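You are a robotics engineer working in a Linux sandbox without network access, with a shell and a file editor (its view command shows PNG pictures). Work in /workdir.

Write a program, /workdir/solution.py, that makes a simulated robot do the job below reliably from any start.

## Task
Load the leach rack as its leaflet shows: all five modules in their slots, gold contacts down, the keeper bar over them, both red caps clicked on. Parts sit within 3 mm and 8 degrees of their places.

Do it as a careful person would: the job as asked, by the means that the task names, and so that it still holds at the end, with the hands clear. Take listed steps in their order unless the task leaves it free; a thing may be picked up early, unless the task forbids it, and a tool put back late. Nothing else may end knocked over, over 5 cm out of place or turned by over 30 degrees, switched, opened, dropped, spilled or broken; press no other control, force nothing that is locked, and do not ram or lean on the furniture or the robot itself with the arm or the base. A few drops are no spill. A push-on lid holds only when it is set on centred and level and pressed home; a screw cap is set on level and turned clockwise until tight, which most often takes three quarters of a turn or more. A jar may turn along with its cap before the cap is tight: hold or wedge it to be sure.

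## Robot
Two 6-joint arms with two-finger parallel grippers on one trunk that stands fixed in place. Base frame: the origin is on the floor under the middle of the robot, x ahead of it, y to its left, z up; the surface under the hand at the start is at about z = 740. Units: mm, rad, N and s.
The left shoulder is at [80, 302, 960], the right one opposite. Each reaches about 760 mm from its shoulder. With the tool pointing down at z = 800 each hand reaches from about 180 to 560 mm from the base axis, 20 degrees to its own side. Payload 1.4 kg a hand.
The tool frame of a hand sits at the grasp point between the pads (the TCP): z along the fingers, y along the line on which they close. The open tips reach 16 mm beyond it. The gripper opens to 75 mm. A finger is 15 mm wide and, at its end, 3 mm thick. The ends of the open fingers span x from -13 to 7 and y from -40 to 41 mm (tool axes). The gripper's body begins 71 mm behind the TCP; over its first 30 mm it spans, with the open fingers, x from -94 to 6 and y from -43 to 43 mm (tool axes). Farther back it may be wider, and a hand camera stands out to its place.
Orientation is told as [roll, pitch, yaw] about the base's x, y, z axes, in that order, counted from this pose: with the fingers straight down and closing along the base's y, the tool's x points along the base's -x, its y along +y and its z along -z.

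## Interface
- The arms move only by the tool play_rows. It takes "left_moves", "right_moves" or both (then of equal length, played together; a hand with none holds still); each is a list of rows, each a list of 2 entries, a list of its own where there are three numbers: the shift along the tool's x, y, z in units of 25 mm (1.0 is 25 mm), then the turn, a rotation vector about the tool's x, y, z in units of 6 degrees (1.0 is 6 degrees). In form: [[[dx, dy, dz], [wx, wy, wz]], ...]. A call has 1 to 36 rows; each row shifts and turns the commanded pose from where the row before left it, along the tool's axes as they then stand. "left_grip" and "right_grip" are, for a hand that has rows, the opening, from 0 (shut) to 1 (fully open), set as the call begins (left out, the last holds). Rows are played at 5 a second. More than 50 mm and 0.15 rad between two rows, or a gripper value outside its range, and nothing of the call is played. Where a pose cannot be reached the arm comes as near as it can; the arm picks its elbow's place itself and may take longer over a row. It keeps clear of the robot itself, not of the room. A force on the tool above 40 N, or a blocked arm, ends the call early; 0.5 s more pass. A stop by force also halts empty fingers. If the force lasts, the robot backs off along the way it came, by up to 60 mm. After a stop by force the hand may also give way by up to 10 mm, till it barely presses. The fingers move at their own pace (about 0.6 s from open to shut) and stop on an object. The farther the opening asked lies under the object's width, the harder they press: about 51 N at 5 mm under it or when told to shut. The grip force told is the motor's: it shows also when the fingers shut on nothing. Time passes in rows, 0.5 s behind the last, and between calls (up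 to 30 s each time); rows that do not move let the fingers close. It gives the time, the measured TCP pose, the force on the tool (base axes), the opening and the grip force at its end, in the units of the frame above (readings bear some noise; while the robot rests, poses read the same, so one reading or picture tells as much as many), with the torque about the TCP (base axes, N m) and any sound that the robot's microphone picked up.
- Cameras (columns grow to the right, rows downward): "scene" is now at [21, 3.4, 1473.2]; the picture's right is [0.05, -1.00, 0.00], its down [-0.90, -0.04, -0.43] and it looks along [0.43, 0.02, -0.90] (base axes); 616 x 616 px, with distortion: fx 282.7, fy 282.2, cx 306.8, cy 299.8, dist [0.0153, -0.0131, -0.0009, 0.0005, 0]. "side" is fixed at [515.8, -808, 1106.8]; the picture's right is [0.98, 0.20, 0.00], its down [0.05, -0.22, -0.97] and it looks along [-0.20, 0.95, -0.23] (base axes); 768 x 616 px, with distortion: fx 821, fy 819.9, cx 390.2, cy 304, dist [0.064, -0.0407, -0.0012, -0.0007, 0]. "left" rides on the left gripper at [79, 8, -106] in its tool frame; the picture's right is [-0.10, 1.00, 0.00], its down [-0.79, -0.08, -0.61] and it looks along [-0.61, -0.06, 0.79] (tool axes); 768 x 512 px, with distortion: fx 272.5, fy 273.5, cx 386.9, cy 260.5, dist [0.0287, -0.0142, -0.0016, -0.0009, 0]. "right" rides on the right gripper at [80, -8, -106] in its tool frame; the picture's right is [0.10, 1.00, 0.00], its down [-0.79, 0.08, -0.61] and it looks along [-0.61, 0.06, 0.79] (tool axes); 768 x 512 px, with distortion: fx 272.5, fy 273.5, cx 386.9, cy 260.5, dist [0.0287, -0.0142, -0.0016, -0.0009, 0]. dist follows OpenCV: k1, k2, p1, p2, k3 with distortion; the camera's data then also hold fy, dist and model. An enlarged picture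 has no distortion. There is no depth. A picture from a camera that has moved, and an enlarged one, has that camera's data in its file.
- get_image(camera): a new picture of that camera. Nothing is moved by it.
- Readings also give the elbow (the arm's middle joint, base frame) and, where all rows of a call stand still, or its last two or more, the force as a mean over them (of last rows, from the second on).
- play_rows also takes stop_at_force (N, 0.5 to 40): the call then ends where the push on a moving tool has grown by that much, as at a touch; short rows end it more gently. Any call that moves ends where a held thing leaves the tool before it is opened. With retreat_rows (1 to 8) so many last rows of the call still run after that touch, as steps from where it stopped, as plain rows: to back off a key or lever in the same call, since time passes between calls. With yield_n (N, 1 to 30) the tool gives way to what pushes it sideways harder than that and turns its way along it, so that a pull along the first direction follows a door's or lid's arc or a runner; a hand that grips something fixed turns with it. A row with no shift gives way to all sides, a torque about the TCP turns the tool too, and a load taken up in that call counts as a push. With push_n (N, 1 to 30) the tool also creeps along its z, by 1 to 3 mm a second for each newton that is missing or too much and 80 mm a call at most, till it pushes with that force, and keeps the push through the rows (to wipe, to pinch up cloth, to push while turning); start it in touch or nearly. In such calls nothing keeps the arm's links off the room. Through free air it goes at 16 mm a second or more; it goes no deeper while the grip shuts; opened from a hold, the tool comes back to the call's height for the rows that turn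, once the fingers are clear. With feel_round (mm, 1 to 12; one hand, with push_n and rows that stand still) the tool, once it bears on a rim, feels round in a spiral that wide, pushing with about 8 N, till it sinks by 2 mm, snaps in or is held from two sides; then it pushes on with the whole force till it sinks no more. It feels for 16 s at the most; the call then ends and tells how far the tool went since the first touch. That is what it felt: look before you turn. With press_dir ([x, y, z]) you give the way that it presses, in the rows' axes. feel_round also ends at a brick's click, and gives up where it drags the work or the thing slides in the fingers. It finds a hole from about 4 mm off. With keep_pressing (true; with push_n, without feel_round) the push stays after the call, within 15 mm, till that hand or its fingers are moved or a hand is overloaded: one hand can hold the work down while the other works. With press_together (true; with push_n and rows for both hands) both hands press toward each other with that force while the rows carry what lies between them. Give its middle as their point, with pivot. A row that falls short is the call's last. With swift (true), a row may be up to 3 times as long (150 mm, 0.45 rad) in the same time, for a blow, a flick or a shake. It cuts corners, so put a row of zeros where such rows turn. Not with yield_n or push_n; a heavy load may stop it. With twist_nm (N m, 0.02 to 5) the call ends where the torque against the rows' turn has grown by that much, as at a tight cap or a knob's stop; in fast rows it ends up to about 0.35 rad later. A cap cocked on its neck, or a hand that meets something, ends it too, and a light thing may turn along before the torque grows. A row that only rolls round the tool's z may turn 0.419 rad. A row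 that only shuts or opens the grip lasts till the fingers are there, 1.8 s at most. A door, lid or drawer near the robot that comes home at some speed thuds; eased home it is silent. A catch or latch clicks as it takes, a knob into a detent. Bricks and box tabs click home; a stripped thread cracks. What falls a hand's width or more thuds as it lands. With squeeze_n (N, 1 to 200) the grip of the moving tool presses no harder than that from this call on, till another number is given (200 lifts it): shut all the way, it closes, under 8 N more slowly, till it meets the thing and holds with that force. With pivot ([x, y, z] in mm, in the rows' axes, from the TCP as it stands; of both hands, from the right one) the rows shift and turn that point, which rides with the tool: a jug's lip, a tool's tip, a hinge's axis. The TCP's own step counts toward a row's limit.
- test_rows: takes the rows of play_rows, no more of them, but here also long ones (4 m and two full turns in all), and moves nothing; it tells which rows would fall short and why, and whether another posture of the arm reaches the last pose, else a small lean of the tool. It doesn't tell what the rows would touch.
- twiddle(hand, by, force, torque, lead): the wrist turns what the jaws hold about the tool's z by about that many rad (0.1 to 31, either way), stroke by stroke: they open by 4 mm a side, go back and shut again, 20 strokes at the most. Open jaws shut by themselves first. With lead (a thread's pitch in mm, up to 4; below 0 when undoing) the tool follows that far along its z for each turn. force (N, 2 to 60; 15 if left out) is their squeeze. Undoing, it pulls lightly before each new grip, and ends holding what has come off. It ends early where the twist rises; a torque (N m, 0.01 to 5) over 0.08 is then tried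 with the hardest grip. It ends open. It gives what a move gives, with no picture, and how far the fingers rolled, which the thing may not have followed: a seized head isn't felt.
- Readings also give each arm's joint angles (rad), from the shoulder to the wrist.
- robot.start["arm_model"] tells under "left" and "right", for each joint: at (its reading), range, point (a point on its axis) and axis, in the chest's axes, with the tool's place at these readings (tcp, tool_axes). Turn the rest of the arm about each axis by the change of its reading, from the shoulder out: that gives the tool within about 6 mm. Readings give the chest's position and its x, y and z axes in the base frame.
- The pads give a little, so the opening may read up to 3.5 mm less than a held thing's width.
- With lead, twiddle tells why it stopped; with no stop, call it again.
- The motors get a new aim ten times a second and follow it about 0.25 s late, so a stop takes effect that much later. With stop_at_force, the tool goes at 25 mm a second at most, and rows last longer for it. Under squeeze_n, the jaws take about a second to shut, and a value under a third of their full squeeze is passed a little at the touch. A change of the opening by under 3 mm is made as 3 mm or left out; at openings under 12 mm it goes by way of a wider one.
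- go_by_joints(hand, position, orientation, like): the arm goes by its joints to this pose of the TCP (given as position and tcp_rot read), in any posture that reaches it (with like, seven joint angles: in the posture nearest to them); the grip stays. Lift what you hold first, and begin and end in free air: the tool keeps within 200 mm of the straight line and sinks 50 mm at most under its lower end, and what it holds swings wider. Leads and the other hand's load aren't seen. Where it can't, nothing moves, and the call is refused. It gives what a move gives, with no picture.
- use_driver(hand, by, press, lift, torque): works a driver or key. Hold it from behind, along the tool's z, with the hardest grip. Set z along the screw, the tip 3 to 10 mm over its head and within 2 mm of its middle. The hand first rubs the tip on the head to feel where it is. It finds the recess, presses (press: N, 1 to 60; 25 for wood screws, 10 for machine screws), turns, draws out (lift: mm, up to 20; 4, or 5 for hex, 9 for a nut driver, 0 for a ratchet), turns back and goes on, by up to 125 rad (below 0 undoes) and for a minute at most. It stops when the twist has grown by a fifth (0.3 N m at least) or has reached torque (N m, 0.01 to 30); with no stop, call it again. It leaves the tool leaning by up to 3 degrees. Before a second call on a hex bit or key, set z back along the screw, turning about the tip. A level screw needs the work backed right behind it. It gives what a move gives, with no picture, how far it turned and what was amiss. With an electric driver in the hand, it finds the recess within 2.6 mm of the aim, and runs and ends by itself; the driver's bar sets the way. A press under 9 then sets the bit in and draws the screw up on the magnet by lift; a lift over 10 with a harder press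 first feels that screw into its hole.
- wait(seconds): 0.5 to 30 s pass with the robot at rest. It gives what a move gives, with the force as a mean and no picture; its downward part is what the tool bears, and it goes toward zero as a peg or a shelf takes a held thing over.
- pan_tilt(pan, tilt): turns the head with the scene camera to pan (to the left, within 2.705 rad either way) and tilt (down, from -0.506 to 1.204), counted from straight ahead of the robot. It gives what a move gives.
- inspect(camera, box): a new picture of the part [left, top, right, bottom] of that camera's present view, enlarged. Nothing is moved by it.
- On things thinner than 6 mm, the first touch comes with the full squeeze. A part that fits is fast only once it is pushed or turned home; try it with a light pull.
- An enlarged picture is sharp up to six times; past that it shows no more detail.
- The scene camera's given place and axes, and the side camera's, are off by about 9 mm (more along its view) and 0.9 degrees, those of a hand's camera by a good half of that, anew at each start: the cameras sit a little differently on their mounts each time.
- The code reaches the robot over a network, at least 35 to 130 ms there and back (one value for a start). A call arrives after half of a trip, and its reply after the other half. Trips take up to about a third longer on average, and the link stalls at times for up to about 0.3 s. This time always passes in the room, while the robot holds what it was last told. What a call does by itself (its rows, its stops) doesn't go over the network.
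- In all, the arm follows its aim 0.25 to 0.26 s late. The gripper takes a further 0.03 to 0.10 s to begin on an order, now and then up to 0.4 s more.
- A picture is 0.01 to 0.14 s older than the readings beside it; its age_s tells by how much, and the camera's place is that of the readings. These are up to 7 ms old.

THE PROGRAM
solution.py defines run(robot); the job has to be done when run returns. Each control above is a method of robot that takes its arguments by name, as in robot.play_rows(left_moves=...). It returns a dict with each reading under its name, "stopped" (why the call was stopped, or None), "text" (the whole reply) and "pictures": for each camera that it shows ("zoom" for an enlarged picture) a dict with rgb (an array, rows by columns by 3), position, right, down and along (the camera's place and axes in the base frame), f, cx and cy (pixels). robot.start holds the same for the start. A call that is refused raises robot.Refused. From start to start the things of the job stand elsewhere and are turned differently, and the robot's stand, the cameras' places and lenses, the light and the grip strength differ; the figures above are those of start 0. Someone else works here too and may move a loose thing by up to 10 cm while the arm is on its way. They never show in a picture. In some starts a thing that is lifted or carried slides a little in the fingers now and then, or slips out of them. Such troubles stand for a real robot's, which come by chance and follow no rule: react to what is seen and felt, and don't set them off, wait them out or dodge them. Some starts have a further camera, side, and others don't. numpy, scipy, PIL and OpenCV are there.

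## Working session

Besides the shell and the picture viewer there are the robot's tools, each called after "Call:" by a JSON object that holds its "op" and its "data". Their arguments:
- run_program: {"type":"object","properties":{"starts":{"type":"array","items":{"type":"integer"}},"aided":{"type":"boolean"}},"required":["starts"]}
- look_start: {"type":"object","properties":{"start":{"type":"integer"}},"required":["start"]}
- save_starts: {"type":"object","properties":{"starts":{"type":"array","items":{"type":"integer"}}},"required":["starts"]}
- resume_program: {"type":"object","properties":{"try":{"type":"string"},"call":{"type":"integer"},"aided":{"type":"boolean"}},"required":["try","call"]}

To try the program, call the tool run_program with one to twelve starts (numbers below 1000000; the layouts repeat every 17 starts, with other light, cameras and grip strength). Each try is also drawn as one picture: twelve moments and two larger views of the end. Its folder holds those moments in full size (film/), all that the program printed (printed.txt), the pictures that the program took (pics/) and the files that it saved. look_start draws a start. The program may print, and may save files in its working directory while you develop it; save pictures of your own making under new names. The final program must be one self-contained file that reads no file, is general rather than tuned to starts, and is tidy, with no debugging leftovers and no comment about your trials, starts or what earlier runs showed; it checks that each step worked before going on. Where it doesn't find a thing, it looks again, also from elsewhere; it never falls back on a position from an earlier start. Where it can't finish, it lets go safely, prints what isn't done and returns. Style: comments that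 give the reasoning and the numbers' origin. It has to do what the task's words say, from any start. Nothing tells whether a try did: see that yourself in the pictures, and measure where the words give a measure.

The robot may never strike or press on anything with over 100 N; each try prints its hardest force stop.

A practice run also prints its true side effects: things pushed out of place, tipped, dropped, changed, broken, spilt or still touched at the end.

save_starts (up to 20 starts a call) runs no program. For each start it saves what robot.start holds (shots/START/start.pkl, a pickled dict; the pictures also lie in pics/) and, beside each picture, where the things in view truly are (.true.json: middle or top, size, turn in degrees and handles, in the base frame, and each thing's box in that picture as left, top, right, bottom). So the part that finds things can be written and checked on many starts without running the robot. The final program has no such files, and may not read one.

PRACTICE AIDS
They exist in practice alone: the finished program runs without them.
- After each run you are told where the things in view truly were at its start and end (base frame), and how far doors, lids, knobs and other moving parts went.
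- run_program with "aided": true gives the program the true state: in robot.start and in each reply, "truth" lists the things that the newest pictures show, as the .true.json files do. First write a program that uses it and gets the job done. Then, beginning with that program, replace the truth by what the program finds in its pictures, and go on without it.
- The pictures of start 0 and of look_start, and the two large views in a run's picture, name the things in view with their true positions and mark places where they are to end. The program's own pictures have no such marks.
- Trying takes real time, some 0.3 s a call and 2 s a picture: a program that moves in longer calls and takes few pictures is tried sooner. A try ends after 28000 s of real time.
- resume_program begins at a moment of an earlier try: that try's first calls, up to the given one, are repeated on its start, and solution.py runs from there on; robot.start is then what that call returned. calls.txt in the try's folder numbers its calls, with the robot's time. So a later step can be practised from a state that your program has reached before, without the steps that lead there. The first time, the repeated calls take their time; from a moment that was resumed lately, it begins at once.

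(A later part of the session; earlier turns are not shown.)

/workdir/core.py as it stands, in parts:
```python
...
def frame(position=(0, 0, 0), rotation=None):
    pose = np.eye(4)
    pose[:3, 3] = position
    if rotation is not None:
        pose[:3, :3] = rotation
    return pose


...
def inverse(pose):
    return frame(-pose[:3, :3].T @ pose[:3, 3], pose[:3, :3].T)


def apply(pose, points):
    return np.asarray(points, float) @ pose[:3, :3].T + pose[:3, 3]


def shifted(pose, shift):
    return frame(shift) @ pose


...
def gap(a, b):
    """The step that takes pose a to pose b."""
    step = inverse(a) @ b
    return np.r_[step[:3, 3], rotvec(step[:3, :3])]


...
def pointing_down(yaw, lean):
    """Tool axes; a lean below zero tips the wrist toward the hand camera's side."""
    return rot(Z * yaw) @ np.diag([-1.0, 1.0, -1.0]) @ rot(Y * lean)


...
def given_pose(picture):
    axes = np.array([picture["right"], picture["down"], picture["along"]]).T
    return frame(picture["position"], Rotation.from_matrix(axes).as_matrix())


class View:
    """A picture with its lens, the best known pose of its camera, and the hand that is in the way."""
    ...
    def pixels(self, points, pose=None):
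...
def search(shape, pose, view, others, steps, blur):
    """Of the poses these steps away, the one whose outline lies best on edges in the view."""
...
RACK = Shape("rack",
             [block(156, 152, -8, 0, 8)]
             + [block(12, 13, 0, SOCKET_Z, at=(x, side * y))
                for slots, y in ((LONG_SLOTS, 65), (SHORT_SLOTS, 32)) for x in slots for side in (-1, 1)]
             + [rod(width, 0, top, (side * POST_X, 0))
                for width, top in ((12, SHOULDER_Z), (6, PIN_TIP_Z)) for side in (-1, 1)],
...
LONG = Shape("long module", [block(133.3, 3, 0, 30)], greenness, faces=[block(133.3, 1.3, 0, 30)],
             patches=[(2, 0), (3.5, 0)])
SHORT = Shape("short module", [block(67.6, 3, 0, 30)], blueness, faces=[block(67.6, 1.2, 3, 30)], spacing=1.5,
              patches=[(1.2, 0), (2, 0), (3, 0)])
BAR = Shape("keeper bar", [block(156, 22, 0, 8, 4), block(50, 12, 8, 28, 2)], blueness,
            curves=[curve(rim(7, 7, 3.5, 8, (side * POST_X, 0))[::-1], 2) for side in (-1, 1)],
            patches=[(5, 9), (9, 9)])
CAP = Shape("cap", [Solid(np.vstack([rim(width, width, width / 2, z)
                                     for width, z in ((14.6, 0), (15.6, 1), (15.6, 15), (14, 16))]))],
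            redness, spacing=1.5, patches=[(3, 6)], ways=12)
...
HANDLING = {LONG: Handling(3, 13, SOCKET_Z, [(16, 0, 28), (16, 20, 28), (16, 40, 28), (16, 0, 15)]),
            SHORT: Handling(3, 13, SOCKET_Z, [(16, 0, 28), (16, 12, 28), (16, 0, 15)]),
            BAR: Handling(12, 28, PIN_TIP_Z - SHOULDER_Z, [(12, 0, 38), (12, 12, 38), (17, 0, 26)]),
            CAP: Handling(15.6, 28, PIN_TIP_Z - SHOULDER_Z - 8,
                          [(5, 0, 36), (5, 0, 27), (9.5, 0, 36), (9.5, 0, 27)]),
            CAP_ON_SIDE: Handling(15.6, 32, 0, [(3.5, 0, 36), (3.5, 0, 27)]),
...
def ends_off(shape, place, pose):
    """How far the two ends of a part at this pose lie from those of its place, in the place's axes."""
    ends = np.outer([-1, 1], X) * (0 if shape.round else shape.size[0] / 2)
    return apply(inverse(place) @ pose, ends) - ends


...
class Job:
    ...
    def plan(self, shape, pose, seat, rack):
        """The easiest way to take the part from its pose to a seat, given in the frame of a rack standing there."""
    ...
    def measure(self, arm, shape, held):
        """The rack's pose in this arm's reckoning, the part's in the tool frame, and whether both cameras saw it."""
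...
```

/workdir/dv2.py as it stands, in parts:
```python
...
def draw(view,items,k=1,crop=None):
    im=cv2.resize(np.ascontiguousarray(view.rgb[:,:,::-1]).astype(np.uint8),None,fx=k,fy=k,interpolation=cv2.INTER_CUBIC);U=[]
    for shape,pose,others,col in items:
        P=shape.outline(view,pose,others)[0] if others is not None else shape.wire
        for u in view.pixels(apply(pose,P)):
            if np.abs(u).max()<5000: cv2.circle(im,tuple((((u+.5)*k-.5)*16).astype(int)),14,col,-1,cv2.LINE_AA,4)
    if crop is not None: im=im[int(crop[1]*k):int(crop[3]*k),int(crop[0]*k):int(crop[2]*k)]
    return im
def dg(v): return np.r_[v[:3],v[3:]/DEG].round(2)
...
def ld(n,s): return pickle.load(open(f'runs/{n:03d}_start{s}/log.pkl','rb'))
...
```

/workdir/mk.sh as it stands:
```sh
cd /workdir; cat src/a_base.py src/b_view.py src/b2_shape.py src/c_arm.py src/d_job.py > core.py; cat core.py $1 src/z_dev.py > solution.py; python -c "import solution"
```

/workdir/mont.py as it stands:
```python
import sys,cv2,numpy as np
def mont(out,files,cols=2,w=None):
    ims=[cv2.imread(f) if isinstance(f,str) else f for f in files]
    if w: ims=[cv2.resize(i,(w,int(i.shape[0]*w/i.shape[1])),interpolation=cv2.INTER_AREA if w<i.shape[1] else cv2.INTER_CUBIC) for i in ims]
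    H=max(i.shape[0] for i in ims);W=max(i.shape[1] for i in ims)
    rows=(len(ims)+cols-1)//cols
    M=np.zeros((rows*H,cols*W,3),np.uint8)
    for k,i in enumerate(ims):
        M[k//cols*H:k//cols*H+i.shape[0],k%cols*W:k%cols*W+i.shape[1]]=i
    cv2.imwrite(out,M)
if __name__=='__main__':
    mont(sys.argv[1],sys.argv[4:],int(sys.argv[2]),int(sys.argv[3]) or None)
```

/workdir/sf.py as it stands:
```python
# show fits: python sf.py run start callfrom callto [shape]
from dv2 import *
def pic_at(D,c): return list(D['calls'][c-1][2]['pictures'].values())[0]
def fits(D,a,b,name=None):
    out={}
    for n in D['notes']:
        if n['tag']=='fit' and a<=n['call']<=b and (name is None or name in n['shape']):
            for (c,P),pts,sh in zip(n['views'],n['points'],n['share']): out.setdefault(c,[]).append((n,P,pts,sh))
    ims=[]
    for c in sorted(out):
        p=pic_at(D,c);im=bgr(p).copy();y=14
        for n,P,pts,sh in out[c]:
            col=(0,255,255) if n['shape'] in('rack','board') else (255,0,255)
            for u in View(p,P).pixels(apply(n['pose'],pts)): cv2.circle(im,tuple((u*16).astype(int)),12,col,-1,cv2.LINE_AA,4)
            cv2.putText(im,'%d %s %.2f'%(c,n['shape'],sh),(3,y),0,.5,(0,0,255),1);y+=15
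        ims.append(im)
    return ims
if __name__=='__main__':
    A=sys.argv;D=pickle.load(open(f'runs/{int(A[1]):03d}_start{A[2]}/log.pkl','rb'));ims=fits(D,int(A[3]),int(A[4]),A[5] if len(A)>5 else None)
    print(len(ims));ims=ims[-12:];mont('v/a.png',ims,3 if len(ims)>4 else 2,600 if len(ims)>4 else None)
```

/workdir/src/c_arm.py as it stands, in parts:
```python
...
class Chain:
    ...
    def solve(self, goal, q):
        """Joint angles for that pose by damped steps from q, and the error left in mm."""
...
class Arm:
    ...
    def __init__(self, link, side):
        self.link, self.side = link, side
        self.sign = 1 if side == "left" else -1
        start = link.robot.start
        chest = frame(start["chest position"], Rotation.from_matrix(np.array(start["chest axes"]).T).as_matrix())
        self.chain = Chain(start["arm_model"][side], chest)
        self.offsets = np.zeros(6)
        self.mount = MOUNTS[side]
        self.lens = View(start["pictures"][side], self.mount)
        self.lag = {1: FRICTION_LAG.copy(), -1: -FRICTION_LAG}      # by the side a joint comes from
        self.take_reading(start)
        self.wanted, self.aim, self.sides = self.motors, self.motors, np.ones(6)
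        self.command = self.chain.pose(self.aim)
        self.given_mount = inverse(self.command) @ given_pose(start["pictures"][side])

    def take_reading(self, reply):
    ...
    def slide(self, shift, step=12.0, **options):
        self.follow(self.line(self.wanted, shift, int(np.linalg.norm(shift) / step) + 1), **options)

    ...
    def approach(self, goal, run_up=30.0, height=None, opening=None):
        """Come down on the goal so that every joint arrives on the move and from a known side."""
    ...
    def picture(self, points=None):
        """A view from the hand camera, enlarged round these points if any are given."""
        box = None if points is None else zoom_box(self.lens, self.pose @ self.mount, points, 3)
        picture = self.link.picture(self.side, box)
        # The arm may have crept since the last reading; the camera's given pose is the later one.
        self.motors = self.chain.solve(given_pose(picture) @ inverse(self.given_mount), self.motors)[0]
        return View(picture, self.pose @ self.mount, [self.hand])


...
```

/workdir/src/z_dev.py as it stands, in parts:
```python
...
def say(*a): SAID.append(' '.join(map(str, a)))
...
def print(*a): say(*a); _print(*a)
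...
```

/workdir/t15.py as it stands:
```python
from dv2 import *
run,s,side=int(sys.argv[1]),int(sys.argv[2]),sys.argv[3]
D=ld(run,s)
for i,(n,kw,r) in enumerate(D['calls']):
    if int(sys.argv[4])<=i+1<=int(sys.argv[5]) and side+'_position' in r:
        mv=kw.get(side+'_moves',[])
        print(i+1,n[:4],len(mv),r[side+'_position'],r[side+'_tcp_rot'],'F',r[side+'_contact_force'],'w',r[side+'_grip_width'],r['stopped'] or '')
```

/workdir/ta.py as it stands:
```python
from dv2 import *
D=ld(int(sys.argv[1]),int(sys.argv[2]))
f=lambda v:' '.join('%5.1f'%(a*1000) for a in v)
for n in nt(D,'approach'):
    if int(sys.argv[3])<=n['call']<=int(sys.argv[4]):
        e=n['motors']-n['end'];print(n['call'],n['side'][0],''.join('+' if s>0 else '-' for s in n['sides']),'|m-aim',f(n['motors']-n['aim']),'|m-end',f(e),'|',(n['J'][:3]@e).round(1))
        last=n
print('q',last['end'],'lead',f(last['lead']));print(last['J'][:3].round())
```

Call:
{"op": "run_program", "data": {"starts": [37]}}

```text
start 37: the program ran to its end; ended at 237 s after 150 calls; force stops 0; side effects: lr module is still touched; picture: runs/024_start37/film.png
truly, at the start (base frame, mm): scrap module middle [540.0, 155.0, 764.0], turned 0.0 degrees; laptop scrap module middle [580.0, -110.0, 763.0], turned 0.0 degrees; scrap module middle [540.0, 200.0, 764.0], turned 0.0 degrees; laptop scrap module middle [580.0, -155.0, 763.0], turned 0.0 degrees; scrap module middle [540.0, 245.0, 764.0], turned 0.0 degrees; keeper bar middle [462.0, -157.0, 762.0], turned -50.0 degrees; post cap middle [424.0, -73.0, 756.0], turned 140.0 degrees; post cap middle [669.0, -88.0, 756.0], turned -89.0 degrees; folded scrub top middle [559.0, -424.0, 769.0], turned -89.0 degrees; folded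 scrub top middle [576.0, -419.0, 749.0], turned -91.0 degrees; rack kit board middle [540.0, 20.0, 749.0], turned -90.0 degrees; leach rack middle [570.0, 20.0, 776.0], turned -90.0 degrees
truly, at the end (base frame, mm): scrap module middle [557.0, 23.0, 788.0], turned -90.0 degrees; laptop scrap module middle [580.0, -110.0, 763.0], turned 0.0 degrees; scrap module middle [540.0, 200.0, 764.0], turned 0.0 degrees; laptop scrap module middle [580.0, -155.0, 763.0], turned 0.0 degrees; scrap module middle [541.0, 245.0, 764.0], turned 0.0 degrees; keeper bar middle [462.0, -157.0, 762.0], turned -50.0 degrees; post cap middle [424.0, -73.0, 756.0], turned 140.0 degrees; post cap middle [669.0, -88.0, 756.0], turned -89.0 degrees; rack kit board middle [540.0, 20.0, 749.0], turned -90.0 degrees; leach rack middle [509.0, 23.0, 776.0], turned -91.0 degrees; leach rack leaflet middle [839.0, 18.0, 873.0], turned -90.0 degrees; folded scrub top middle [559.0, -424.0, 769.0], turned -89.0 degrees; folded scrub top middle [576.0, -419.0, 749.0], turned -91.0 degrees
~~~~~~^^^^^^^^^^^^^^^^^^^^^^^^^^^^^^^^^^^
  File "solution.py", line 559, in call
    reply = getattr(self.robot, control)(**arguments)
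  File "solution.py", line 1479, in g
    if len(_Rec.log) >= LIMIT[0]: raise SystemError('call limit')
                                  ^^^^^^^^^^^^^^^^^^^^^^^^^^^^^^^
SystemError: call limit
```

```bash
cd /workdir; python ta.py 24 37 0 150
```

```text
8 l +--+++ |m-aim   2.5 -14.4 -11.8  14.9   7.9   5.7 |m-end  -2.5   3.6  -2.8   5.9  -1.1  -1.3 | [-0.   1.4 -1.4]
10 l +--+++ |m-aim   4.3 -20.5   0.2   5.0  10.3  12.8 |m-end   0.0  -3.5  10.0  -5.8   1.6   6.2 | [-1.1  0.6 -1. ]
12 l ++-+++ |m-aim   2.4  10.2   0.8   8.5  11.0   5.2 |m-end  -1.9  -7.8   7.6  -0.6   1.9  -3.2 | [-0.1  1.4  1.7]
14 l +--+++ |m-aim   3.1 -27.8   8.6   3.0  11.8   6.9 |m-end  -0.6  -9.8  13.1  -5.8   2.1  -0.6 | [-0.5  1.   1.4]
16 l +--+++ |m-aim   3.3 -14.2 -13.1  15.9  13.5   8.7 |m-end  -0.3   6.7 -11.5   8.8   3.2   1.4 | [ 0.8  0.2 -0.5]
19 r +--+++ |m-aim   3.7 -14.2  -7.1   3.6   7.9   6.0 |m-end  -1.3   3.8   1.9  -5.4  -1.1  -1.0 | [ 0.6 -0.2 -2.2]
21 r +--+++ |m-aim   6.7 -19.7   3.6   2.5   8.2  11.0 |m-end   2.0  -2.8  12.0  -4.9  -0.5   4.3 | [-2.4  0.2 -2.1]
23 r ++-+++ |m-aim   2.9  20.2 -19.9  18.5   6.9   6.0 |m-end  -2.3   2.2 -14.5  12.6  -1.6  -2.0 | [ 0.9 -0.8  2.7]
25 r +--+++ |m-aim   5.8 -18.1   0.3   1.4  10.6   9.7 |m-end   1.2  -0.4   8.8  -7.5   2.5   2.3 | [-0.8 -0.1 -2. ]
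34 l +--+++ |m-aim   3.5 -27.1  14.9  -3.9   9.2   8.8 |m-end   0.0  -8.2  19.4 -13.6  -2.1   1.0 | [-1.1  0.2 -1. ]
36 l +--+++ |m-aim   3.1 -11.4 -20.2  21.4  10.0   7.4 |m-end  -0.4  10.0 -18.6  14.7  -0.7  -0.6 | [ 0.6 -0.3 -0.4]
38 l +--+++ |m-aim   2.8 -19.4   0.1   9.1  11.1   7.3 |m-end  -0.5  -1.0   4.6  -0.6   0.6  -0.6 | [-0.7  1.  -0.8]
48 l +--+++ |m-aim   2.0 -17.1 -11.1  19.9   9.7  11.1 |m-end  -1.2   1.5  -7.9  10.3  -1.0   3.5 | [0.5 0.2 0.6]
50 l +--+++ |m-aim   2.1 -17.6  -3.4   9.7  10.0   7.1 |m-end  -0.7   0.6   2.2  -2.8  -0.4  -1.7 | [-0.2  0.5 -0.6]
53 l +--+++ |m-aim   4.9 -29.2  17.5  -1.2  15.9   7.0 |m-end   2.3 -11.2  22.4 -12.9   5.6  -1.2 | [-1.2  0.  -0.4]
56 l +--+++ |m-aim   5.5 -17.2  -5.9   8.3  11.3   8.2 |m-end   2.2   3.8  -4.0  -0.4  -0.7   0.3 | [-0.1 -1.4 -0.8]
59 l +--+++ |m-aim   6.0 -17.2  -9.7  18.0  13.3  14.4 |m-end   2.0   2.7  -6.6   9.4   1.5   6.4 | [-1.5 -0.5 -0. ]
65 l +--+++ |m-aim   1.0 -16.5 -11.6  18.2   6.1   2.0 |m-end  -3.6   2.5  -6.5   6.8  -6.1  -7.9 | [0.6 1.  0.6]
68 l +--+++ |m-aim   4.3 -24.9   6.9   4.6  12.4   8.1 |m-end   0.8  -6.6  13.9  -8.8   2.0   0.5 | [-0.7  0.1 -0.3]
74 l +--+++ |m-aim   2.0 -16.4 -12.6   7.7   5.3   5.6 |m-end  -1.8   3.9  -8.6  -3.0  -5.7  -2.0 | [ 2.3 -0.7  1. ]
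77 l +--+++ |m-aim   4.0 -16.6 -10.3  13.7  11.7   5.8 |m-end   0.8   2.5  -3.7   3.8   2.4  -1.2 | [-0.2  0.  -0.6]
83 l +--+++ |m-aim   4.8 -18.5 -10.9  16.1  10.5   7.3 |m-end   1.3  -0.1  -3.2   5.1   0.5   0.6 | [-0.6 -0.5  0.7]
89 l +--+++ |m-aim   3.4 -23.1  -2.7  13.6  14.9   6.7 |m-end  -0.4  -4.7   6.0   1.1   4.8  -0.2 | [-0.5  1.3  0.4]
92 l +--+++ |m-aim   1.9  -6.1 -29.8  26.4   8.2   1.8 |m-end  -1.8  13.8 -22.9  13.6  -3.4  -5.0 | [ 1.3  0.1 -1. ]
95 l +--+++ |m-aim   5.5 -11.7 -25.1  26.0  14.1   8.2 |m-end   2.3   5.1 -15.3  10.2   3.5   2.9 | [ 0.4 -1.   1. ]
98 l +--+++ |m-aim   6.7  -9.6 -26.0  27.4  14.9   9.5 |m-end   2.9   5.7 -13.1   8.6   3.2   3.3 | [-0.1 -1.2  0.2]
101 l +--+++ |m-aim   4.6 -22.3  -2.7  10.9  16.0   5.9 |m-end  -0.1  -8.7  13.2 -10.5   3.4  -1.3 | [0.6 0.4 1. ]
104 l +--+++ |m-aim   3.3 -14.8 -14.2  17.0   9.0   8.0 |m-end  -1.4   1.4  -1.3  -1.5  -4.6   1.2 | [ 0.4 -0.1  0. ]
107 l +--+++ |m-aim   3.8 -17.8  -3.8   8.0   5.9   7.8 |m-end  -0.5  -2.1   9.5  -9.9  -6.4   0.6 | [-0.3 -0.7 -0.8]
113 l +--+++ |m-aim   1.4 -13.3 -14.9  16.9   4.5   6.2 |m-end  -2.8   3.1  -4.4   1.9  -5.9  -1.2 | [ 0.6  0.5 -0. ]
116 l +--+++ |m-aim   5.4 -14.3 -19.1  20.6  14.3   6.7 |m-end   2.2   1.2  -7.4   5.1   5.8  -0.3 | [ 0.4 -0.5  0.9]
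119 l +--+++ |m-aim   2.4 -15.2 -15.6  21.0   9.0   0.5 |m-end  -1.6  -0.1  -1.7   3.9  -1.3  -6.4 | [0.2 0.7 0.4]
122 l +--+++ |m-aim   4.7 -11.1 -24.0  24.2  12.7   9.9 |m-end   1.3   4.1  -9.5   5.9   2.8   4.9 | [ 0.2 -0.4  0.2]
125 l +--+++ |m-aim   0.9 -17.3 -12.3  20.6  12.4   4.5 |m-end  -3.0  -3.4   5.0   0.5   1.6  -1.9 | [0.1 2.  0.2]
128 l +--+++ |m-aim   3.4  -6.8 -30.2  28.9   5.8   6.3 |m-end   0.4   8.2 -14.4   8.7  -5.4   0.4 | [-0.  -1.2 -0.2]
134 l +--+++ |m-aim   4.2  -8.3 -30.6  26.2  13.5   9.5 |m-end   1.1   4.1 -11.8   3.4   4.0   3.5 | [ 1.5 -0.6  0.9]
137 l +--+++ |m-aim   3.3  -7.8 -26.4  21.4   6.4   7.8 |m-end  -0.1   3.4  -4.5  -2.4  -4.4   0.8 | [ 0.8 -1.  -0. ]
140 l +--+++ |m-aim   5.3 -13.7 -18.5  17.4  17.4   9.2 |m-end   1.9  -3.5   4.7  -5.7   8.0   1.9 | [ 0.5 -0.1  0.2]
143 l +--+++ |m-aim   3.6  -6.8 -30.1  29.3   9.4   2.3 |m-end  -0.3   4.5  -8.4   7.9  -2.5  -5.6 | [-0.1 -0.1 -0.2]
149 l +--+++ |m-aim   2.5  -5.3 -41.5  38.6  11.1   4.8 |m-end  -1.4   4.6 -17.2  14.8  -0.0  -1.4 | [0.9 0.5 1.9]
q [ 0.354  1.126  0.87   0.826  0.872 -1.095] lead   0.0 -25.8 -69.6  95.4   0.0   0.0
[[-265. -143. -249. -208.   76.  -44.]
 [-498.   54.   93.   78.  136.   -0.]
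 [  -0. -539. -301.  -52.  -71.   -0.]]
```

```bash
cd /workdir; sed -n '10,90p' runs/024_start37/said.txt | grep -E "hover|down|long" | cut -c1-100 | head -40; python t15.py 24 37 left 55 76 | cut -c1-200
```

```text
long module left 3.11 [542. 157. 751.] lean 42 [-10.    0.   32.2] 28 yaws 0 -90 2
  hover [ 1.9 -0.3 -0.9  1.9 -1.8  1.7]
  hover [ 1.7  1.5 -1.2  1.7  0.9 -0.5]
  hover [-0.1 -0.4  0.  -0.1  0.3 -0.8]
  down [5.0 6.1 15.3 1.1 -1.3 -0.1] [2.2, -1.1, 6.0]
  hover [-1.1  2.2 -0.8 -1.1  1.9 -0.8]
  hover [-0.7  0.6 -0.1 -0.7  0.5 -0.5]
  down [3.6 5.2 16.1 1.3 -1.3 0.1] [-0.8, 1.1, 6.8]
  hover [ 1.5  4.6 -1.8  1.5  3.8 -0.6]
  hover [-0.1  1.   0.1 -0.1  0.9 -0.5]
  down [3.3 3.8 15.9 0.6 -1.4 0.0] [0.6, 0.1, 5.2]
  hover [ 1.1  1.3 -0.7  1.1  0.4 -0.4]
  down [5.8 6.7 1.8 1.3 -1.1 -0.8] [3.5, -0.7, 2.1]
  hover [-0.7  1.9 -0.  -0.7  1.9 -0.7]
  hover [-0.3  2.5 -1.1 -0.3  2.  -0.6]
  hover [0.8 1.3 0.9 0.8 1.6 0.5]
  hover [ 1.1  1.2  0.3  1.1  1.7 -0.6]
  hover [-0.6  2.3  0.9 -0.6  2.1  1. ]
  hover [ 0.1  2.  -0.8  0.1  2.2 -0.2]
  hover [ 1.   1.1 -0.8  1.   1.2 -0.1]
  down [5.0 5.2 15.7 0.9 -1.4 -0.0] [-4.3, 0.3, 5.5]
  hover [-0.8  2.3 -1.2 -0.8  1.6  0.1]
  hover [ 0.3  2.1  0.7  0.2  2.5 -0.6]
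  hover [-0.7  1.8  0.6 -0.7  1.6  0.4]
  hover [-0.   1.4  0.3 -0.   1.7 -0.2]
  hover [-2.1  1.6 -0.1 -2.1  1.7 -0.1]
  hover [ 1.   1.2 -0.3  1.   1.5 -0.3]
  down [3.5 7.0 12.8 1.2 0.6 0.1] [6.3, -1.7, 5.5]
  hover [0.6 2.8 1.  0.6 3.1 0.5]
  hover [ 0.8  2.7 -0.2  0.8  3.1 -0.5]
  hover [-0.4  2.   0.2 -0.4  2.  -0.4]
  hover [ 0.3  1.4 -0.3  0.3  1.1 -0.5]
  down [5.5 5.6 16.0 1.2 -1.9 -0.5] [3.5, -0.6, 6.7]
56 play 10 [557.9, 32.6, 806.6] [-0.002, -0.724, -1.572] F [5.4, -2.3, 2.2] w 2.1 
59 play 10 [556.6, 33.9, 807.2] [-0.011, -0.715, -1.557] F [-3.6, 0.4, 1.2] w 2.1 
62 play 4 [562.0, 30.0, 803.4] [0.023, -0.742, -1.587] F [2.2, -1.1, 6.0] w 2.1 
65 play 11 [558.6, 35.3, 806.8] [0.0, -0.721, -1.573] F [-1.9, 0.8, 1.8] w 2.1 
68 play 10 [557.0, 34.5, 806.9] [0.002, -0.718, -1.571] F [0.4, -0.9, 2.6] w 2.1 
71 play 4 [561.0, 30.9, 803.5] [0.026, -0.751, -1.591] F [-0.8, 1.1, 6.8] w 2.1 
74 play 11 [560.6, 33.1, 806.4] [0.007, -0.735, -1.581] F [11.6, -3.4, 2.0] w 2.1 
```

```bash
cd /workdir; cat > t22.py <<'E'
from dv2 import *
def tool(r,s): return frame(r[s+'_position'],Rotation.from_euler('xyz',r[s+'_tcp_rot']).as_matrix()@pointing_down(0,0))
for a in sys.argv[1:]:
    D=ld(*map(int,a.split(':')));st=D['start']
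    for s in('left','right'):
        M=inverse(tool(st,s))@given_pose(st['pictures'][s]);last=st;G=[]
        for n,kw,r in D['calls']:
            if n in('inspect','get_image'):
                if kw['camera']==s and 'pictures' in r: G.append(dg(gap(tool(last,s),given_pose(list(r['pictures'].values())[0])@inverse(M))))
            elif s+'_position' in r: last=r
        G=np.array(G);print(a,s,len(G),'median',np.median(G,0),'sd',G.std(0).round(2))
E
python t22.py 24:37 23:35 23:48 23:36 23:38 23:39 21:3
```

```text
24:37 left 43 median [ 0.12  1.37  0.16 -0.11  0.07  0.03] sd [0.19 0.48 0.14 0.05 0.04 0.04]
24:37 right 4 median [-0.26   0.045  0.2    0.06   0.065 -0.075] sd [0.23 0.08 0.24 0.02 0.04 0.03]
23:35 left 10 median [-0.485 -0.195 -0.015  0.115  0.08  -0.035] sd [0.44 0.26 0.23 0.05 0.02 0.05]
23:35 right 71 median [-0.26 -0.02  0.2   0.05  0.04  0.07] sd [0.21 0.21 0.2  0.05 0.07 0.03]
23:48 left 5 median [-0.23 -0.33  0.04 -0.01 -0.02 -0.01] sd [0.25 0.2  0.09 0.01 0.02 0.04]
23:48 right 55 median [-0.21  0.1  -0.28  0.03  0.    0.  ] sd [0.19 0.19 0.17 0.05 0.06 0.04]
23:36 left 19 median [-0.37 -0.85  0.02 -0.03  0.01  0.03] sd [0.34 0.46 0.25 0.05 0.04 0.03]
23:36 right 44 median [-0.27  -0.055 -0.32  -0.035 -0.03   0.065] sd [0.23 0.19 0.16 0.04 0.04 0.03]
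23:38 left 37 median [-0.3  -0.67  0.17 -0.1  -0.02 -0.03] sd [0.38 0.48 0.23 0.05 0.04 0.03]
23:38 right 37 median [-0.55  0.1   0.15 -0.04  0.04  0.01] sd [0.21 0.19 0.16 0.04 0.04 0.04]
23:39 left 11 median [-0.04  0.77  0.18  0.13 -0.01  0.  ] sd [0.13 0.34 0.19 0.07 0.04 0.03]
23:39 right 70 median [-0.515  0.12   0.055  0.07  -0.055  0.03 ] sd [0.18 0.2  0.23 0.05 0.06 0.03]
21:3 left 51 median [ 0.1   0.88  0.37 -0.05  0.08  0.09] sd [0.13 0.47 0.18 0.06 0.06 0.04]
21:3 right 30 median [-0.275  0.055  0.415  0.015 -0.015  0.02 ] sd [0.27 0.15 0.18 0.05 0.05 0.03]
```

```bash
cd /workdir; cat > t23.py <<'E'
import glob,re,sys,numpy as np
np.set_printoptions(suppress=True,precision=2,linewidth=170)
R=[]
for f in sorted(sum((glob.glob('runs/%03d_*/said.txt'%int(a)) for a in sys.argv[1:]),[])):
    cur=None
    for l in open(f):
        m=re.match(r'(long module|short module|keeper bar|cap) (left|right) (\S+) \[.*lean (-?\d+) .*yaws (-?\d+) (-?\d+)',l)
        if m: cur=(m[1],m[2],int(m[4]),int(m[6]))
        v=lambda:np.array(re.search(r'\[(.*?)\]',l)[1].split(),float)
        if l.startswith('  hover'): h=v()
        if l.startswith('  down') and cur and 'module' in cur[0]:
            d=v();s=-np.sign(cur[3]);R.append((f[5:-9],cur,(h[1]+h[4])/2*s,h[0],abs(d[2])<4 and abs(d[1])<2.5))
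bad=lambda r:'start37' in r[0]
for name,S in(('others',[r for r in R if not bad(r)]),('37',[r for r in R if bad(r)])):
    print(name,len(S))
    for k,t in((2,'outward'),(3,'along')):
        print(' ',t,' '.join('%.1f:%d/%d'%(a+.25,sum(r[4] for r in S if a<=r[k]<a+.5),sum(1 for r in S if a<=r[k]<a+.5)) for a in np.arange(-2,2,.5)))
    print('  lean',{L:'%d/%d'%(sum(r[4] for r in S if r[1][2]==L),sum(1 for r in S if r[1][2]==L)) for L in sorted({r[1][2] for r in S})})
E
python t23.py 16 17 18 20 21 23 24; python - <<'E'
from dv2 import *
D=ld(24,37)
print([ (n,[k for k in r if k!='pictures']) for n,kw,r in D['calls'] if n=='inspect'][0]); print([r['text'] for n,kw,r in D['calls'] if n=='inspect'][-1][:300])
E
```

```text
others 122
  outward -1.8:0/0 -1.2:2/2 -0.8:26/28 -0.2:32/34 0.2:33/35 0.8:17/23 1.2:0/0 1.8:0/0
  along -1.8:0/0 -1.2:3/4 -0.8:20/21 -0.2:35/37 0.2:26/31 0.8:24/26 1.2:2/3 1.8:0/0
  lean {12: '27/28', 22: '49/52', 32: '30/36', 42: '4/6'}
37 117
  outward -1.8:0/0 -1.2:0/3 -0.8:0/1 -0.2:2/7 0.2:0/19 0.8:0/33 1.2:0/48 1.8:0/6
  along -1.8:0/0 -1.2:0/16 -0.8:0/21 -0.2:1/21 0.2:1/22 0.8:0/21 1.2:0/14 1.8:0/2
  lean {22: '0/28', 32: '2/27', 42: '0/62'}
('inspect', ['stopped', 'text', '3.80 times; it has an f, cx and cy of its own'])
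1.77 times; it has an f, cx and cy of its own
```

```bash
cd /workdir; cat > v2.py <<'E'
# zoomed overlay of the last fits at a measure call: python v2.py run start call
from dv2 import *
from sf import pic_at
D=ld(int(sys.argv[1]),int(sys.argv[2]));c=int(sys.argv[3])
N=[n for n in D['notes'] if n['tag']=='fit' and n['call']==c]
rack=[n for n in N if n['shape']=='rack'][0];part=[n for n in N if n['shape']!='rack'][0]
sh={'long module':LONG,'short module':SHORT,'keeper bar':BAR,'cap':CAP}[part['shape']]
ims=[]
for (k,P),pts in zip(part['views'],part['points']):
    V=View(pic_at(D,k),P);u=V.pixels(apply(part['pose'],sh.corners));lo=np.maximum(u.min(0)-[70,110],0);hi=np.minimum(u.max(0)+[70,50],V.size)
    im=draw(V,[(RACK,rack['pose'],None,(0,255,255)),(sh,part['pose'],[],(255,0,255))],3,[*lo,*hi]);ims.append(im)
H=max(i.shape[0] for i in ims);cv2.imwrite('v/a.png',np.hstack([np.pad(i,((0,H-i.shape[0]),(0,0),(0,0))) for i in ims]));print('ok')
E
python v2.py 24 37 61
```

```text
ok
```

View /workdir/v/a.png

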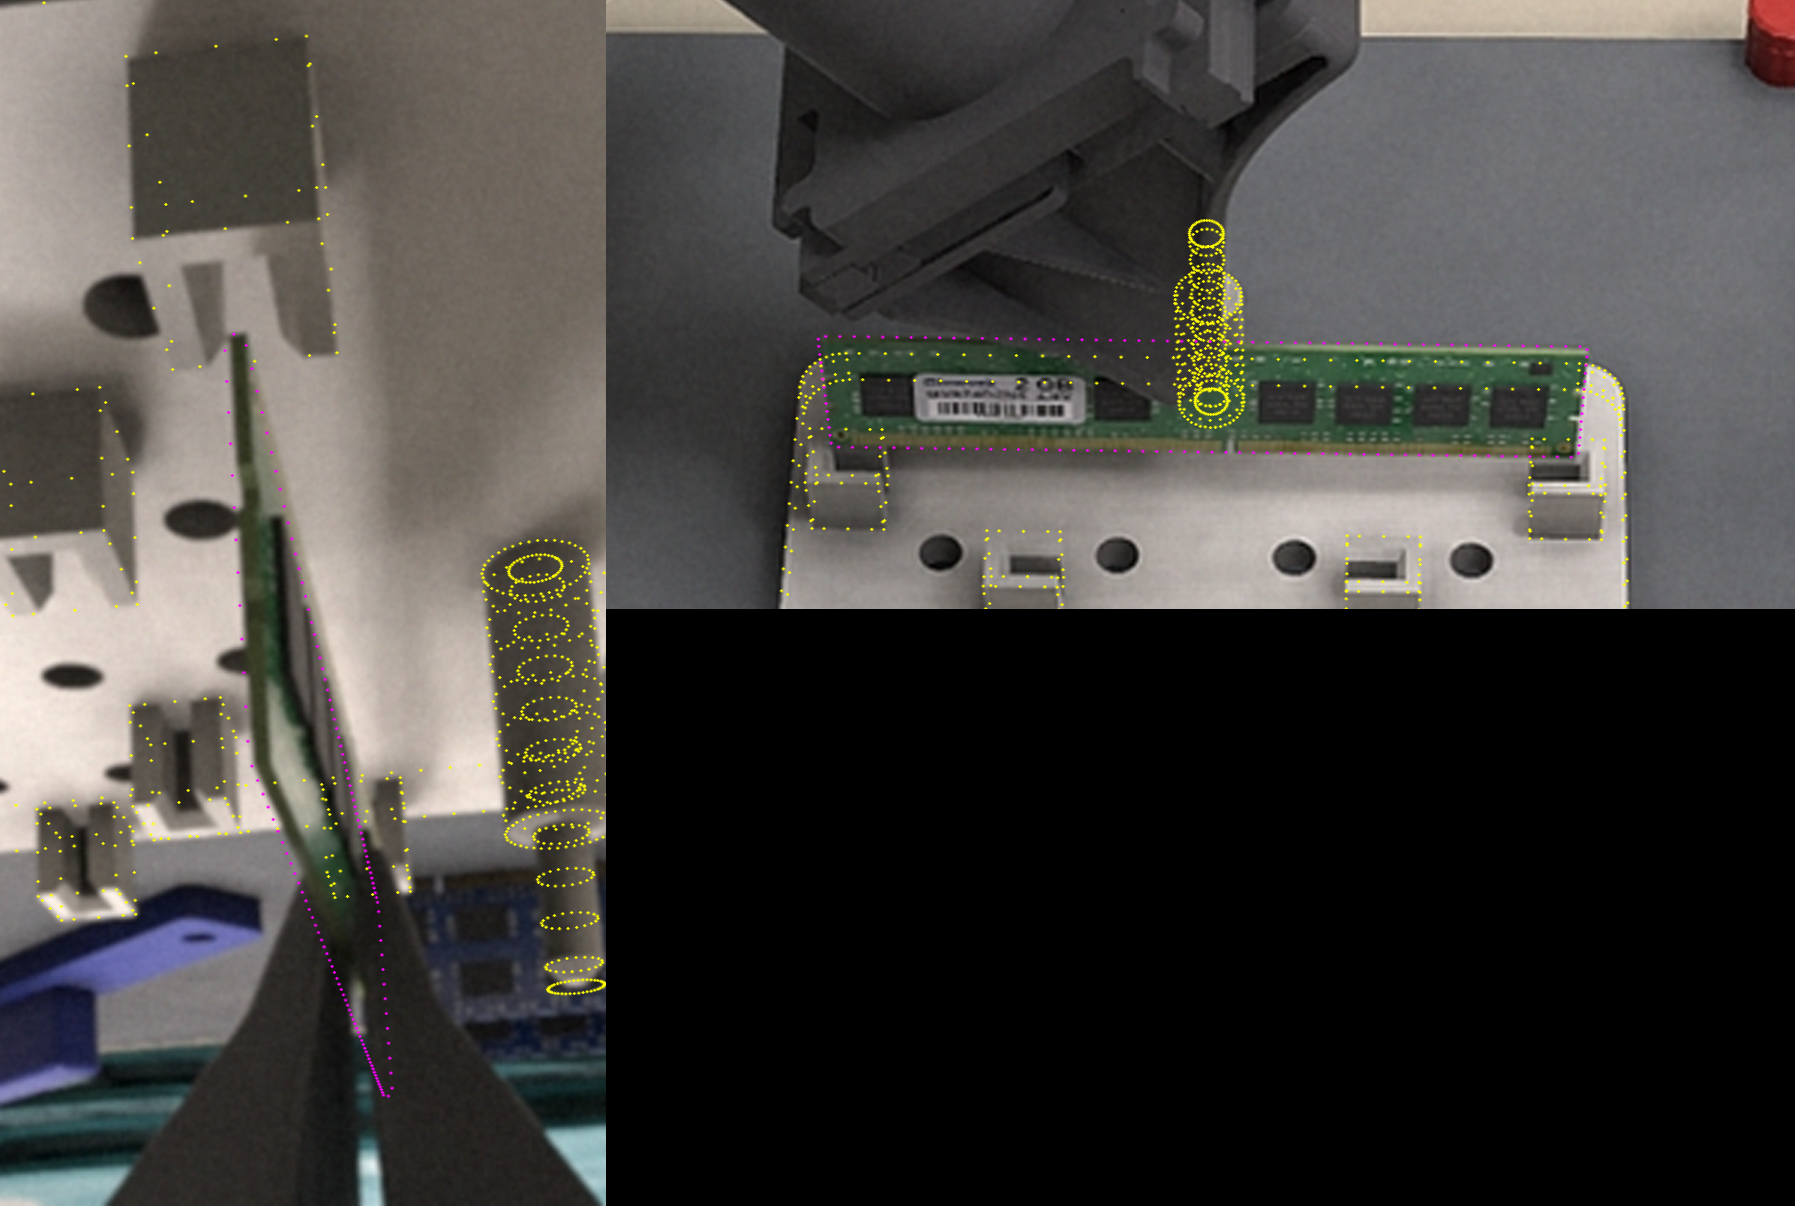

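```bash
cd /workdir; python - <<'E'
f='src/c_arm.py';s=open(f).read()
a='''        # The arm may have crept since the last reading; the camera's given pose is the later one.
        self.motors = self.chain.solve(given_pose(picture) @ inverse(self.given_mount), self.motors)[0]
'''
assert a in s;s=s.replace(a,'')
a='''        self.given_mount = inverse(self.command) @ given_pose(start["pictures"][side])
'''
assert a in s;s=s.replace(a,'')
open(f,'w').write(s)
E
cat > e_sp.py <<'E'
def lower(self, shape, plan, held):
    arm, sink, rack = plan.arm, HANDLING[shape].sink, self.rack
    known = held; k = 0
    for attempt in range(70):
        rise = sink + (4 if attempt else 20)
        hover = shifted(plan.seat, Z * rise)
        arm.approach(rack @ hover @ inverse(held), height=None if attempt else self.travel_height)
        rack, held, sure = self.measure(arm, shape, known)
        known = held if sure else known
        off = ends_off(shape, rack @ hover, arm.pose @ held)
        say('  hover', off.ravel().round(1))
        if not attempt or np.any(np.abs(off) > np.array([1, 0.9, 3])): continue
        step = (7, 1.5, 3.5)[k % 3]; k += 1
        arm.slide(-Z * 9, step=step)
        r2, h2, _ = self.measure(arm, shape, known)
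        say('EXP', step, off.ravel().round(1), dg(gap(r2 @ plan.seat, arm.pose @ h2)), arm.reply[arm.side + '_contact_force'])
        if k >= 21: break
    raise SystemError('done')
Job.lower = lower
E
sh mk.sh e_sp.py
```

```text
(no output)
```

Call:
{"op": "run_program", "data": {"starts": [37]}}

```text
start 37: the program ran to its end; ended at 310 s after 226 calls; force stops 0; side effects: lr module is still touched; picture: runs/025_start37/film.png
truly, at the start (base frame, mm): scrap module middle [540.0, 155.0, 764.0], turned 0.0 degrees; laptop scrap module middle [580.0, -110.0, 763.0], turned 0.0 degrees; scrap module middle [540.0, 200.0, 764.0], turned 0.0 degrees; laptop scrap module middle [580.0, -155.0, 763.0], turned 0.0 degrees; scrap module middle [540.0, 245.0, 764.0], turned 0.0 degrees; keeper bar middle [462.0, -157.0, 762.0], turned -50.0 degrees; post cap middle [424.0, -73.0, 756.0], turned 140.0 degrees; post cap middle [669.0, -88.0, 756.0], turned -89.0 degrees; folded scrub top middle [559.0, -424.0, 769.0], turned -89.0 degrees; folded scrub top middle [576.0, -419.0, 749.0], turned -91.0 degrees; rack kit board middle [540.0, 20.0, 749.0], turned -90.0 degrees; leach rack middle [570.0, 20.0, 776.0], turned -90.0 degrees
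truly, at the end (base frame, mm): scrap module middle [556.0, 22.0, 781.0], turned -90.0 degrees; laptop scrap module middle [580.0, -110.0, 763.0], turned 0.0 degrees; scrap module middle [540.0, 200.0, 764.0], turned 0.0 degrees; laptop scrap module middle [580.0, -155.0, 763.0], turned 0.0 degrees; scrap module middle [540.0, 245.0, 764.0], turned 0.0 degrees; keeper bar middle [462.0, -157.0, 762.0], turned -50.0 degrees; post cap middle [424.0, -73.0, 756.0], turned 140.0 degrees; post cap middle [669.0, -88.0, 756.0], turned -89.0 degrees; rack kit board middle [540.0, 20.0, 749.0], turned -90.0 degrees; leach rack middle [512.0, 22.0, 776.0], turned -90.0 degrees; leach rack leaflet middle [839.0, 18.0, 873.0], turned -90.0 degrees; folded scrub top middle [559.0, -424.0, 769.0], turned -89.0 degrees; folded scrub top middle [576.0, -419.0, 749.0], turned -91.0 degrees
xt_step()
    ~~~~~~~~~~~~~~^^
  File "solution.py", line 1413, in next_step
    self.load(shape, plan)
    ~~~~~~~~~^^^^^^^^^^^^^
  File "solution.py", line 1314, in load
    self.lower(shape, plan, held)
    ~~~~~~~~~~^^^^^^^^^^^^^^^^^^^
  File "solution.py", line 1472, in lower
    raise SystemError('done')
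SystemError: done
```

```bash
cd /workdir; grep -c hover runs/025_start37/said.txt; grep EXP runs/025_start37/said.txt | sort -s -k2,2
```

```text
37
EXP 1.5 [-0.4 -0.1  0.3 -0.4 -0.4  0.2] [-0.3 -0.1 10.9 -0.0 0.1 -0.2] [0.2, -0.9, 1.9]
EXP 1.5 [-0.8  0.3  0.1 -0.8  0.6  0.2] [-0.8 -0.2 8.4 0.0 0.2 -0.0] [2.4, -1.3, 1.3]
EXP 1.5 [-0.2 -0.4  0.6 -0.2 -0.6  0.1] [-0.7 -0.3 2.9 0.1 0.3 -0.2] [3.2, -1.4, 1.2]
EXP 1.5 [ 0.2  0.7 -0.7  0.2  0.4 -0.5] [-0.0 -0.2 9.6 -0.2 0.1 -0.2] [-2.7, -0.2, 1.2]
EXP 1.5 [0.3 0.  1.  0.3 0.2 0.9] [0.1 -0.3 11.5 -0.1 -0.0 -0.3] [0.1, -0.7, 1.7]
EXP 1.5 [ 0.6 -0.4  1.   0.6 -0.2  0.9] [-0.3 -0.3 10.3 0.1 0.3 -0.1] [-2.5, 0.3, 2.3]
EXP 1.5 [-0.8 -0.7  2.3 -0.8 -0.7  1.8] [-0.7 -0.4 7.9 -0.0 0.3 -0.3] [-0.1, -0.2, 1.9]
EXP 3.5 [-0.6  0.7  0.1 -0.6  0.5  0.5] [1.6 2.5 14.4 0.5 -0.8 -0.2] [-0.5, -0.5, 2.4]
EXP 3.5 [ 0.7 -0.1 -0.4  0.7  0.2 -0.2] [-0.1 -0.2 9.5 0.0 0.1 -0.1] [1.3, -0.9, 1.5]
EXP 3.5 [-0.8 -0.3 -1.3 -0.8 -0.5 -1.2] [-0.7 -0.2 8.9 0.1 0.0 -0.2] [0.3, -0.2, 1.6]
EXP 3.5 [ 0.1  0.2 -1.5  0.1 -0.1 -1.3] [-0.6 -0.2 12.2 -0.3 0.2 -0.3] [-0.2, 0.6, 2.6]
EXP 3.5 [ 0.4 -0.2 -0.   0.4 -0.3 -0.5] [0.5 -0.1 10.8 -0.0 0.1 -0.3] [0.3, -1.0, 2.7]
EXP 3.5 [ 0.9 -0.   1.1  0.9 -0.   1.2] [-0.6 -0.3 7.4 -0.1 0.3 -0.1] [0.8, -0.9, 1.5]
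EXP 3.5 [ 0.   0.2 -2.7  0.  -0.3 -2.2] [-0.1 -0.1 10.0 -0.0 -0.1 -0.4] [0.4, -0.3, 2.8]
EXP 7 [ 0.7 -0.8 -1.   0.7 -0.6 -1.1] [0.9 0.5 13.6 0.1 -0.4 -0.2] [3.7, -1.3, 2.9]
EXP 7 [-0.7  0.7  0.7 -0.7  0.5  0.5] [-0.5 -0.2 7.5 -0.1 0.1 -0.2] [0.9, -0.4, 2.4]
EXP 7 [-0.4 -0.3 -0.6 -0.4 -0.8 -0.2] [-0.8 -0.1 9.0 -0.2 0.2 -0.3] [3.6, -1.8, 2.4]
EXP 7 [ 0.9 -0.2  0.6  0.9  0.   0.7] [0.1 -0.2 10.2 -0.0 0.1 -0.2] [1.4, -0.9, 2.2]
EXP 7 [0.7 0.5 1.4 0.7 0.7 1.5] [-0.2 -0.2 10.8 -0.3 0.3 -0.1] [-0.1, -1.3, 2.3]
EXP 7 [ 0.1 -0.1  2.8  0.1  0.1  2.7] [0.4 -0.1 11.2 0.2 -0.1 -0.2] [1.4, -0.8, 1.6]
EXP 7 [-0.7  0.2  0.9 -0.7  0.3  0.8] [0.9 3.3 15.0 0.7 -0.6 -0.1] [1.3, -0.5, 3.1]
```

```bash
cd /workdir; grep -n -B7 -A3 "^TROUBLE" runs/023_start35/said.txt | cut -c1-210; python sf.py 23 35 133 139
```

```text
50-   measure 129 [0.94 0.99] [-0.2 0.3 0.6 0.1 -0.0 0.2] [0.7  0.98] [0.7 0.1 0.6 -0.1 -0.2 -0.1]
51-  hover [-1.   0.2  1.  -1.   0.2  1.2]
52-   measure 132 [0.91 0.99] [-0.6 0.8 0.2 0.1 -0.1 0.2] [0.61 0.95] [0.4 0.0 -0.4 -0.0 -0.1 -0.1]
53-  down [-0.3 -0.3 0.4 0.3 -0.3 0.0] [8.3, 2.5, 3.1]
54-  check 137 short module 1.1 [1.]
55-short module right 0.99 [ 521. -266.  748.] lean 22 [-5.3  0.  33. ] 28 yaws -1 90 2
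56-   take 139 60 [-1.8 -1.9 60.2 0.5 -0.1 0.3] [0.02 0.79] [2.8 2.0 0.3 -0.3 0.0 -0.3]
57:TROUBLE 139 the short module is not where it was
58-  check 141 short module 0.9 [0.45]
59-survey 11 [('cap', array([ 440., -293.,  748.])), ('cap', array([ 637., -295.,  740.])), ('short module', array([ 526., -261.,  748.])), ('keeper bar', array([ 342., -221.,  740.])), ('long module', array([5
60-short module right 2.01 [ 526. -261.  748.] lean 12 [-14.7   0.   32.6] 28 yaws -1 90 2
--
81-   measure 194 [1. 1.] [-0.4 1.2 0.6 0.1 -0.0 -0.0] [1. 1.] [0.1 -0.1 -1.0 0.0 1.1 -0.1]
82-  down [0.8 -0.6 -0.4 0.1 0.1 -0.2] [3.2, 2.4, 3.0]
83-  check 199 keeper bar 1.9 [0.92]
84-cap right 2.13 [ 440. -293.  748.] lean 32 [-7.8  0.  21.9] 36 yaws -73 30 12
85-     attitude [ 1.    0.01  0.    0.85  0.08  0.   -0.74]
86-   take 201 60 [-0.1 0.7 59.0 0.4 -0.0 -0.8] [1. 1.] [1.1 -0.0 0.0 -0.0 -0.0 0.7]
87-   take 203 0 [1.8 1.3 -0.9 -0.0 0.0 -0.2] [0. 1. 0.] [1.1 -0.0 0.0 -0.0 -0.0 0.8]
88:TROUBLE 203 the cap is not where it was
89-  check 205 cap 0.0 [0.]
90-survey 2 [('cap', array([ 528., -305.,  748.])), ('cap', array([ 637., -296.,  740.]))]
91-cap right 2.06 [ 528. -305.  748.] lean 32 [-7.8  0.  21.9] 36 yaws -31 30 12
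2
```

```bash
cd /workdir; grep "^survey" runs/023_start35/said.txt | sed 's/array//g' | cut -c1-420; python sf.py 23 35 138 141; grep -h "  check" runs/0{18,21,23}_*/said.txt | awk '{s=$NF; gsub(/[][]/,"",s); print $3, int(s*10)/10}' | sort | uniq -c | awk '{printf "%s:%s x%s  ", $2,$3,$1}'
```

```text
survey 11 [('cap', ([ 440., -293.,  748.])), ('cap', ([ 637., -296.,  740.])), ('short module', ([ 528., -216.,  748.])), ('short module', ([ 526., -261.,  748.])), ('long module', ([495.,  51., 748.])), ('long module', ([494., 140., 748.])), ('long module', ([498.,  96., 748.])), ('keeper bar', ([ 342., -220.,  740.])), ('short module', ([ 521., -266.,  748.]))]
survey 11 [('cap', ([ 440., -293.,  748.])), ('cap', ([ 637., -295.,  740.])), ('short module', ([ 526., -261.,  748.])), ('keeper bar', ([ 342., -221.,  740.])), ('long module', ([513., -84., 756.])), ('long module', ([468., -93., 756.])), ('short module', ([536., -93., 756.])), ('short module', ([ 523., -266.,  748.]))]
survey 2 [('cap', ([ 528., -305.,  748.])), ('cap', ([ 637., -296.,  740.]))]
survey 2 [('cap', ([ 395., -115.,  748.]))]
survey 2 [('cap', ([ 396., -113.,  748.]))]
2
cap:0 x37  cap:0.9 x31  cap:1 x16  keeper:0 x3  keeper:0.5 x1  keeper:0.8 x7  keeper:0.9 x8  keeper:1 x5  long:0 x52  long:0.9 x7  long:1 x47  short:0.4 x2  short:0.9 x32  short:1 x4  
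```

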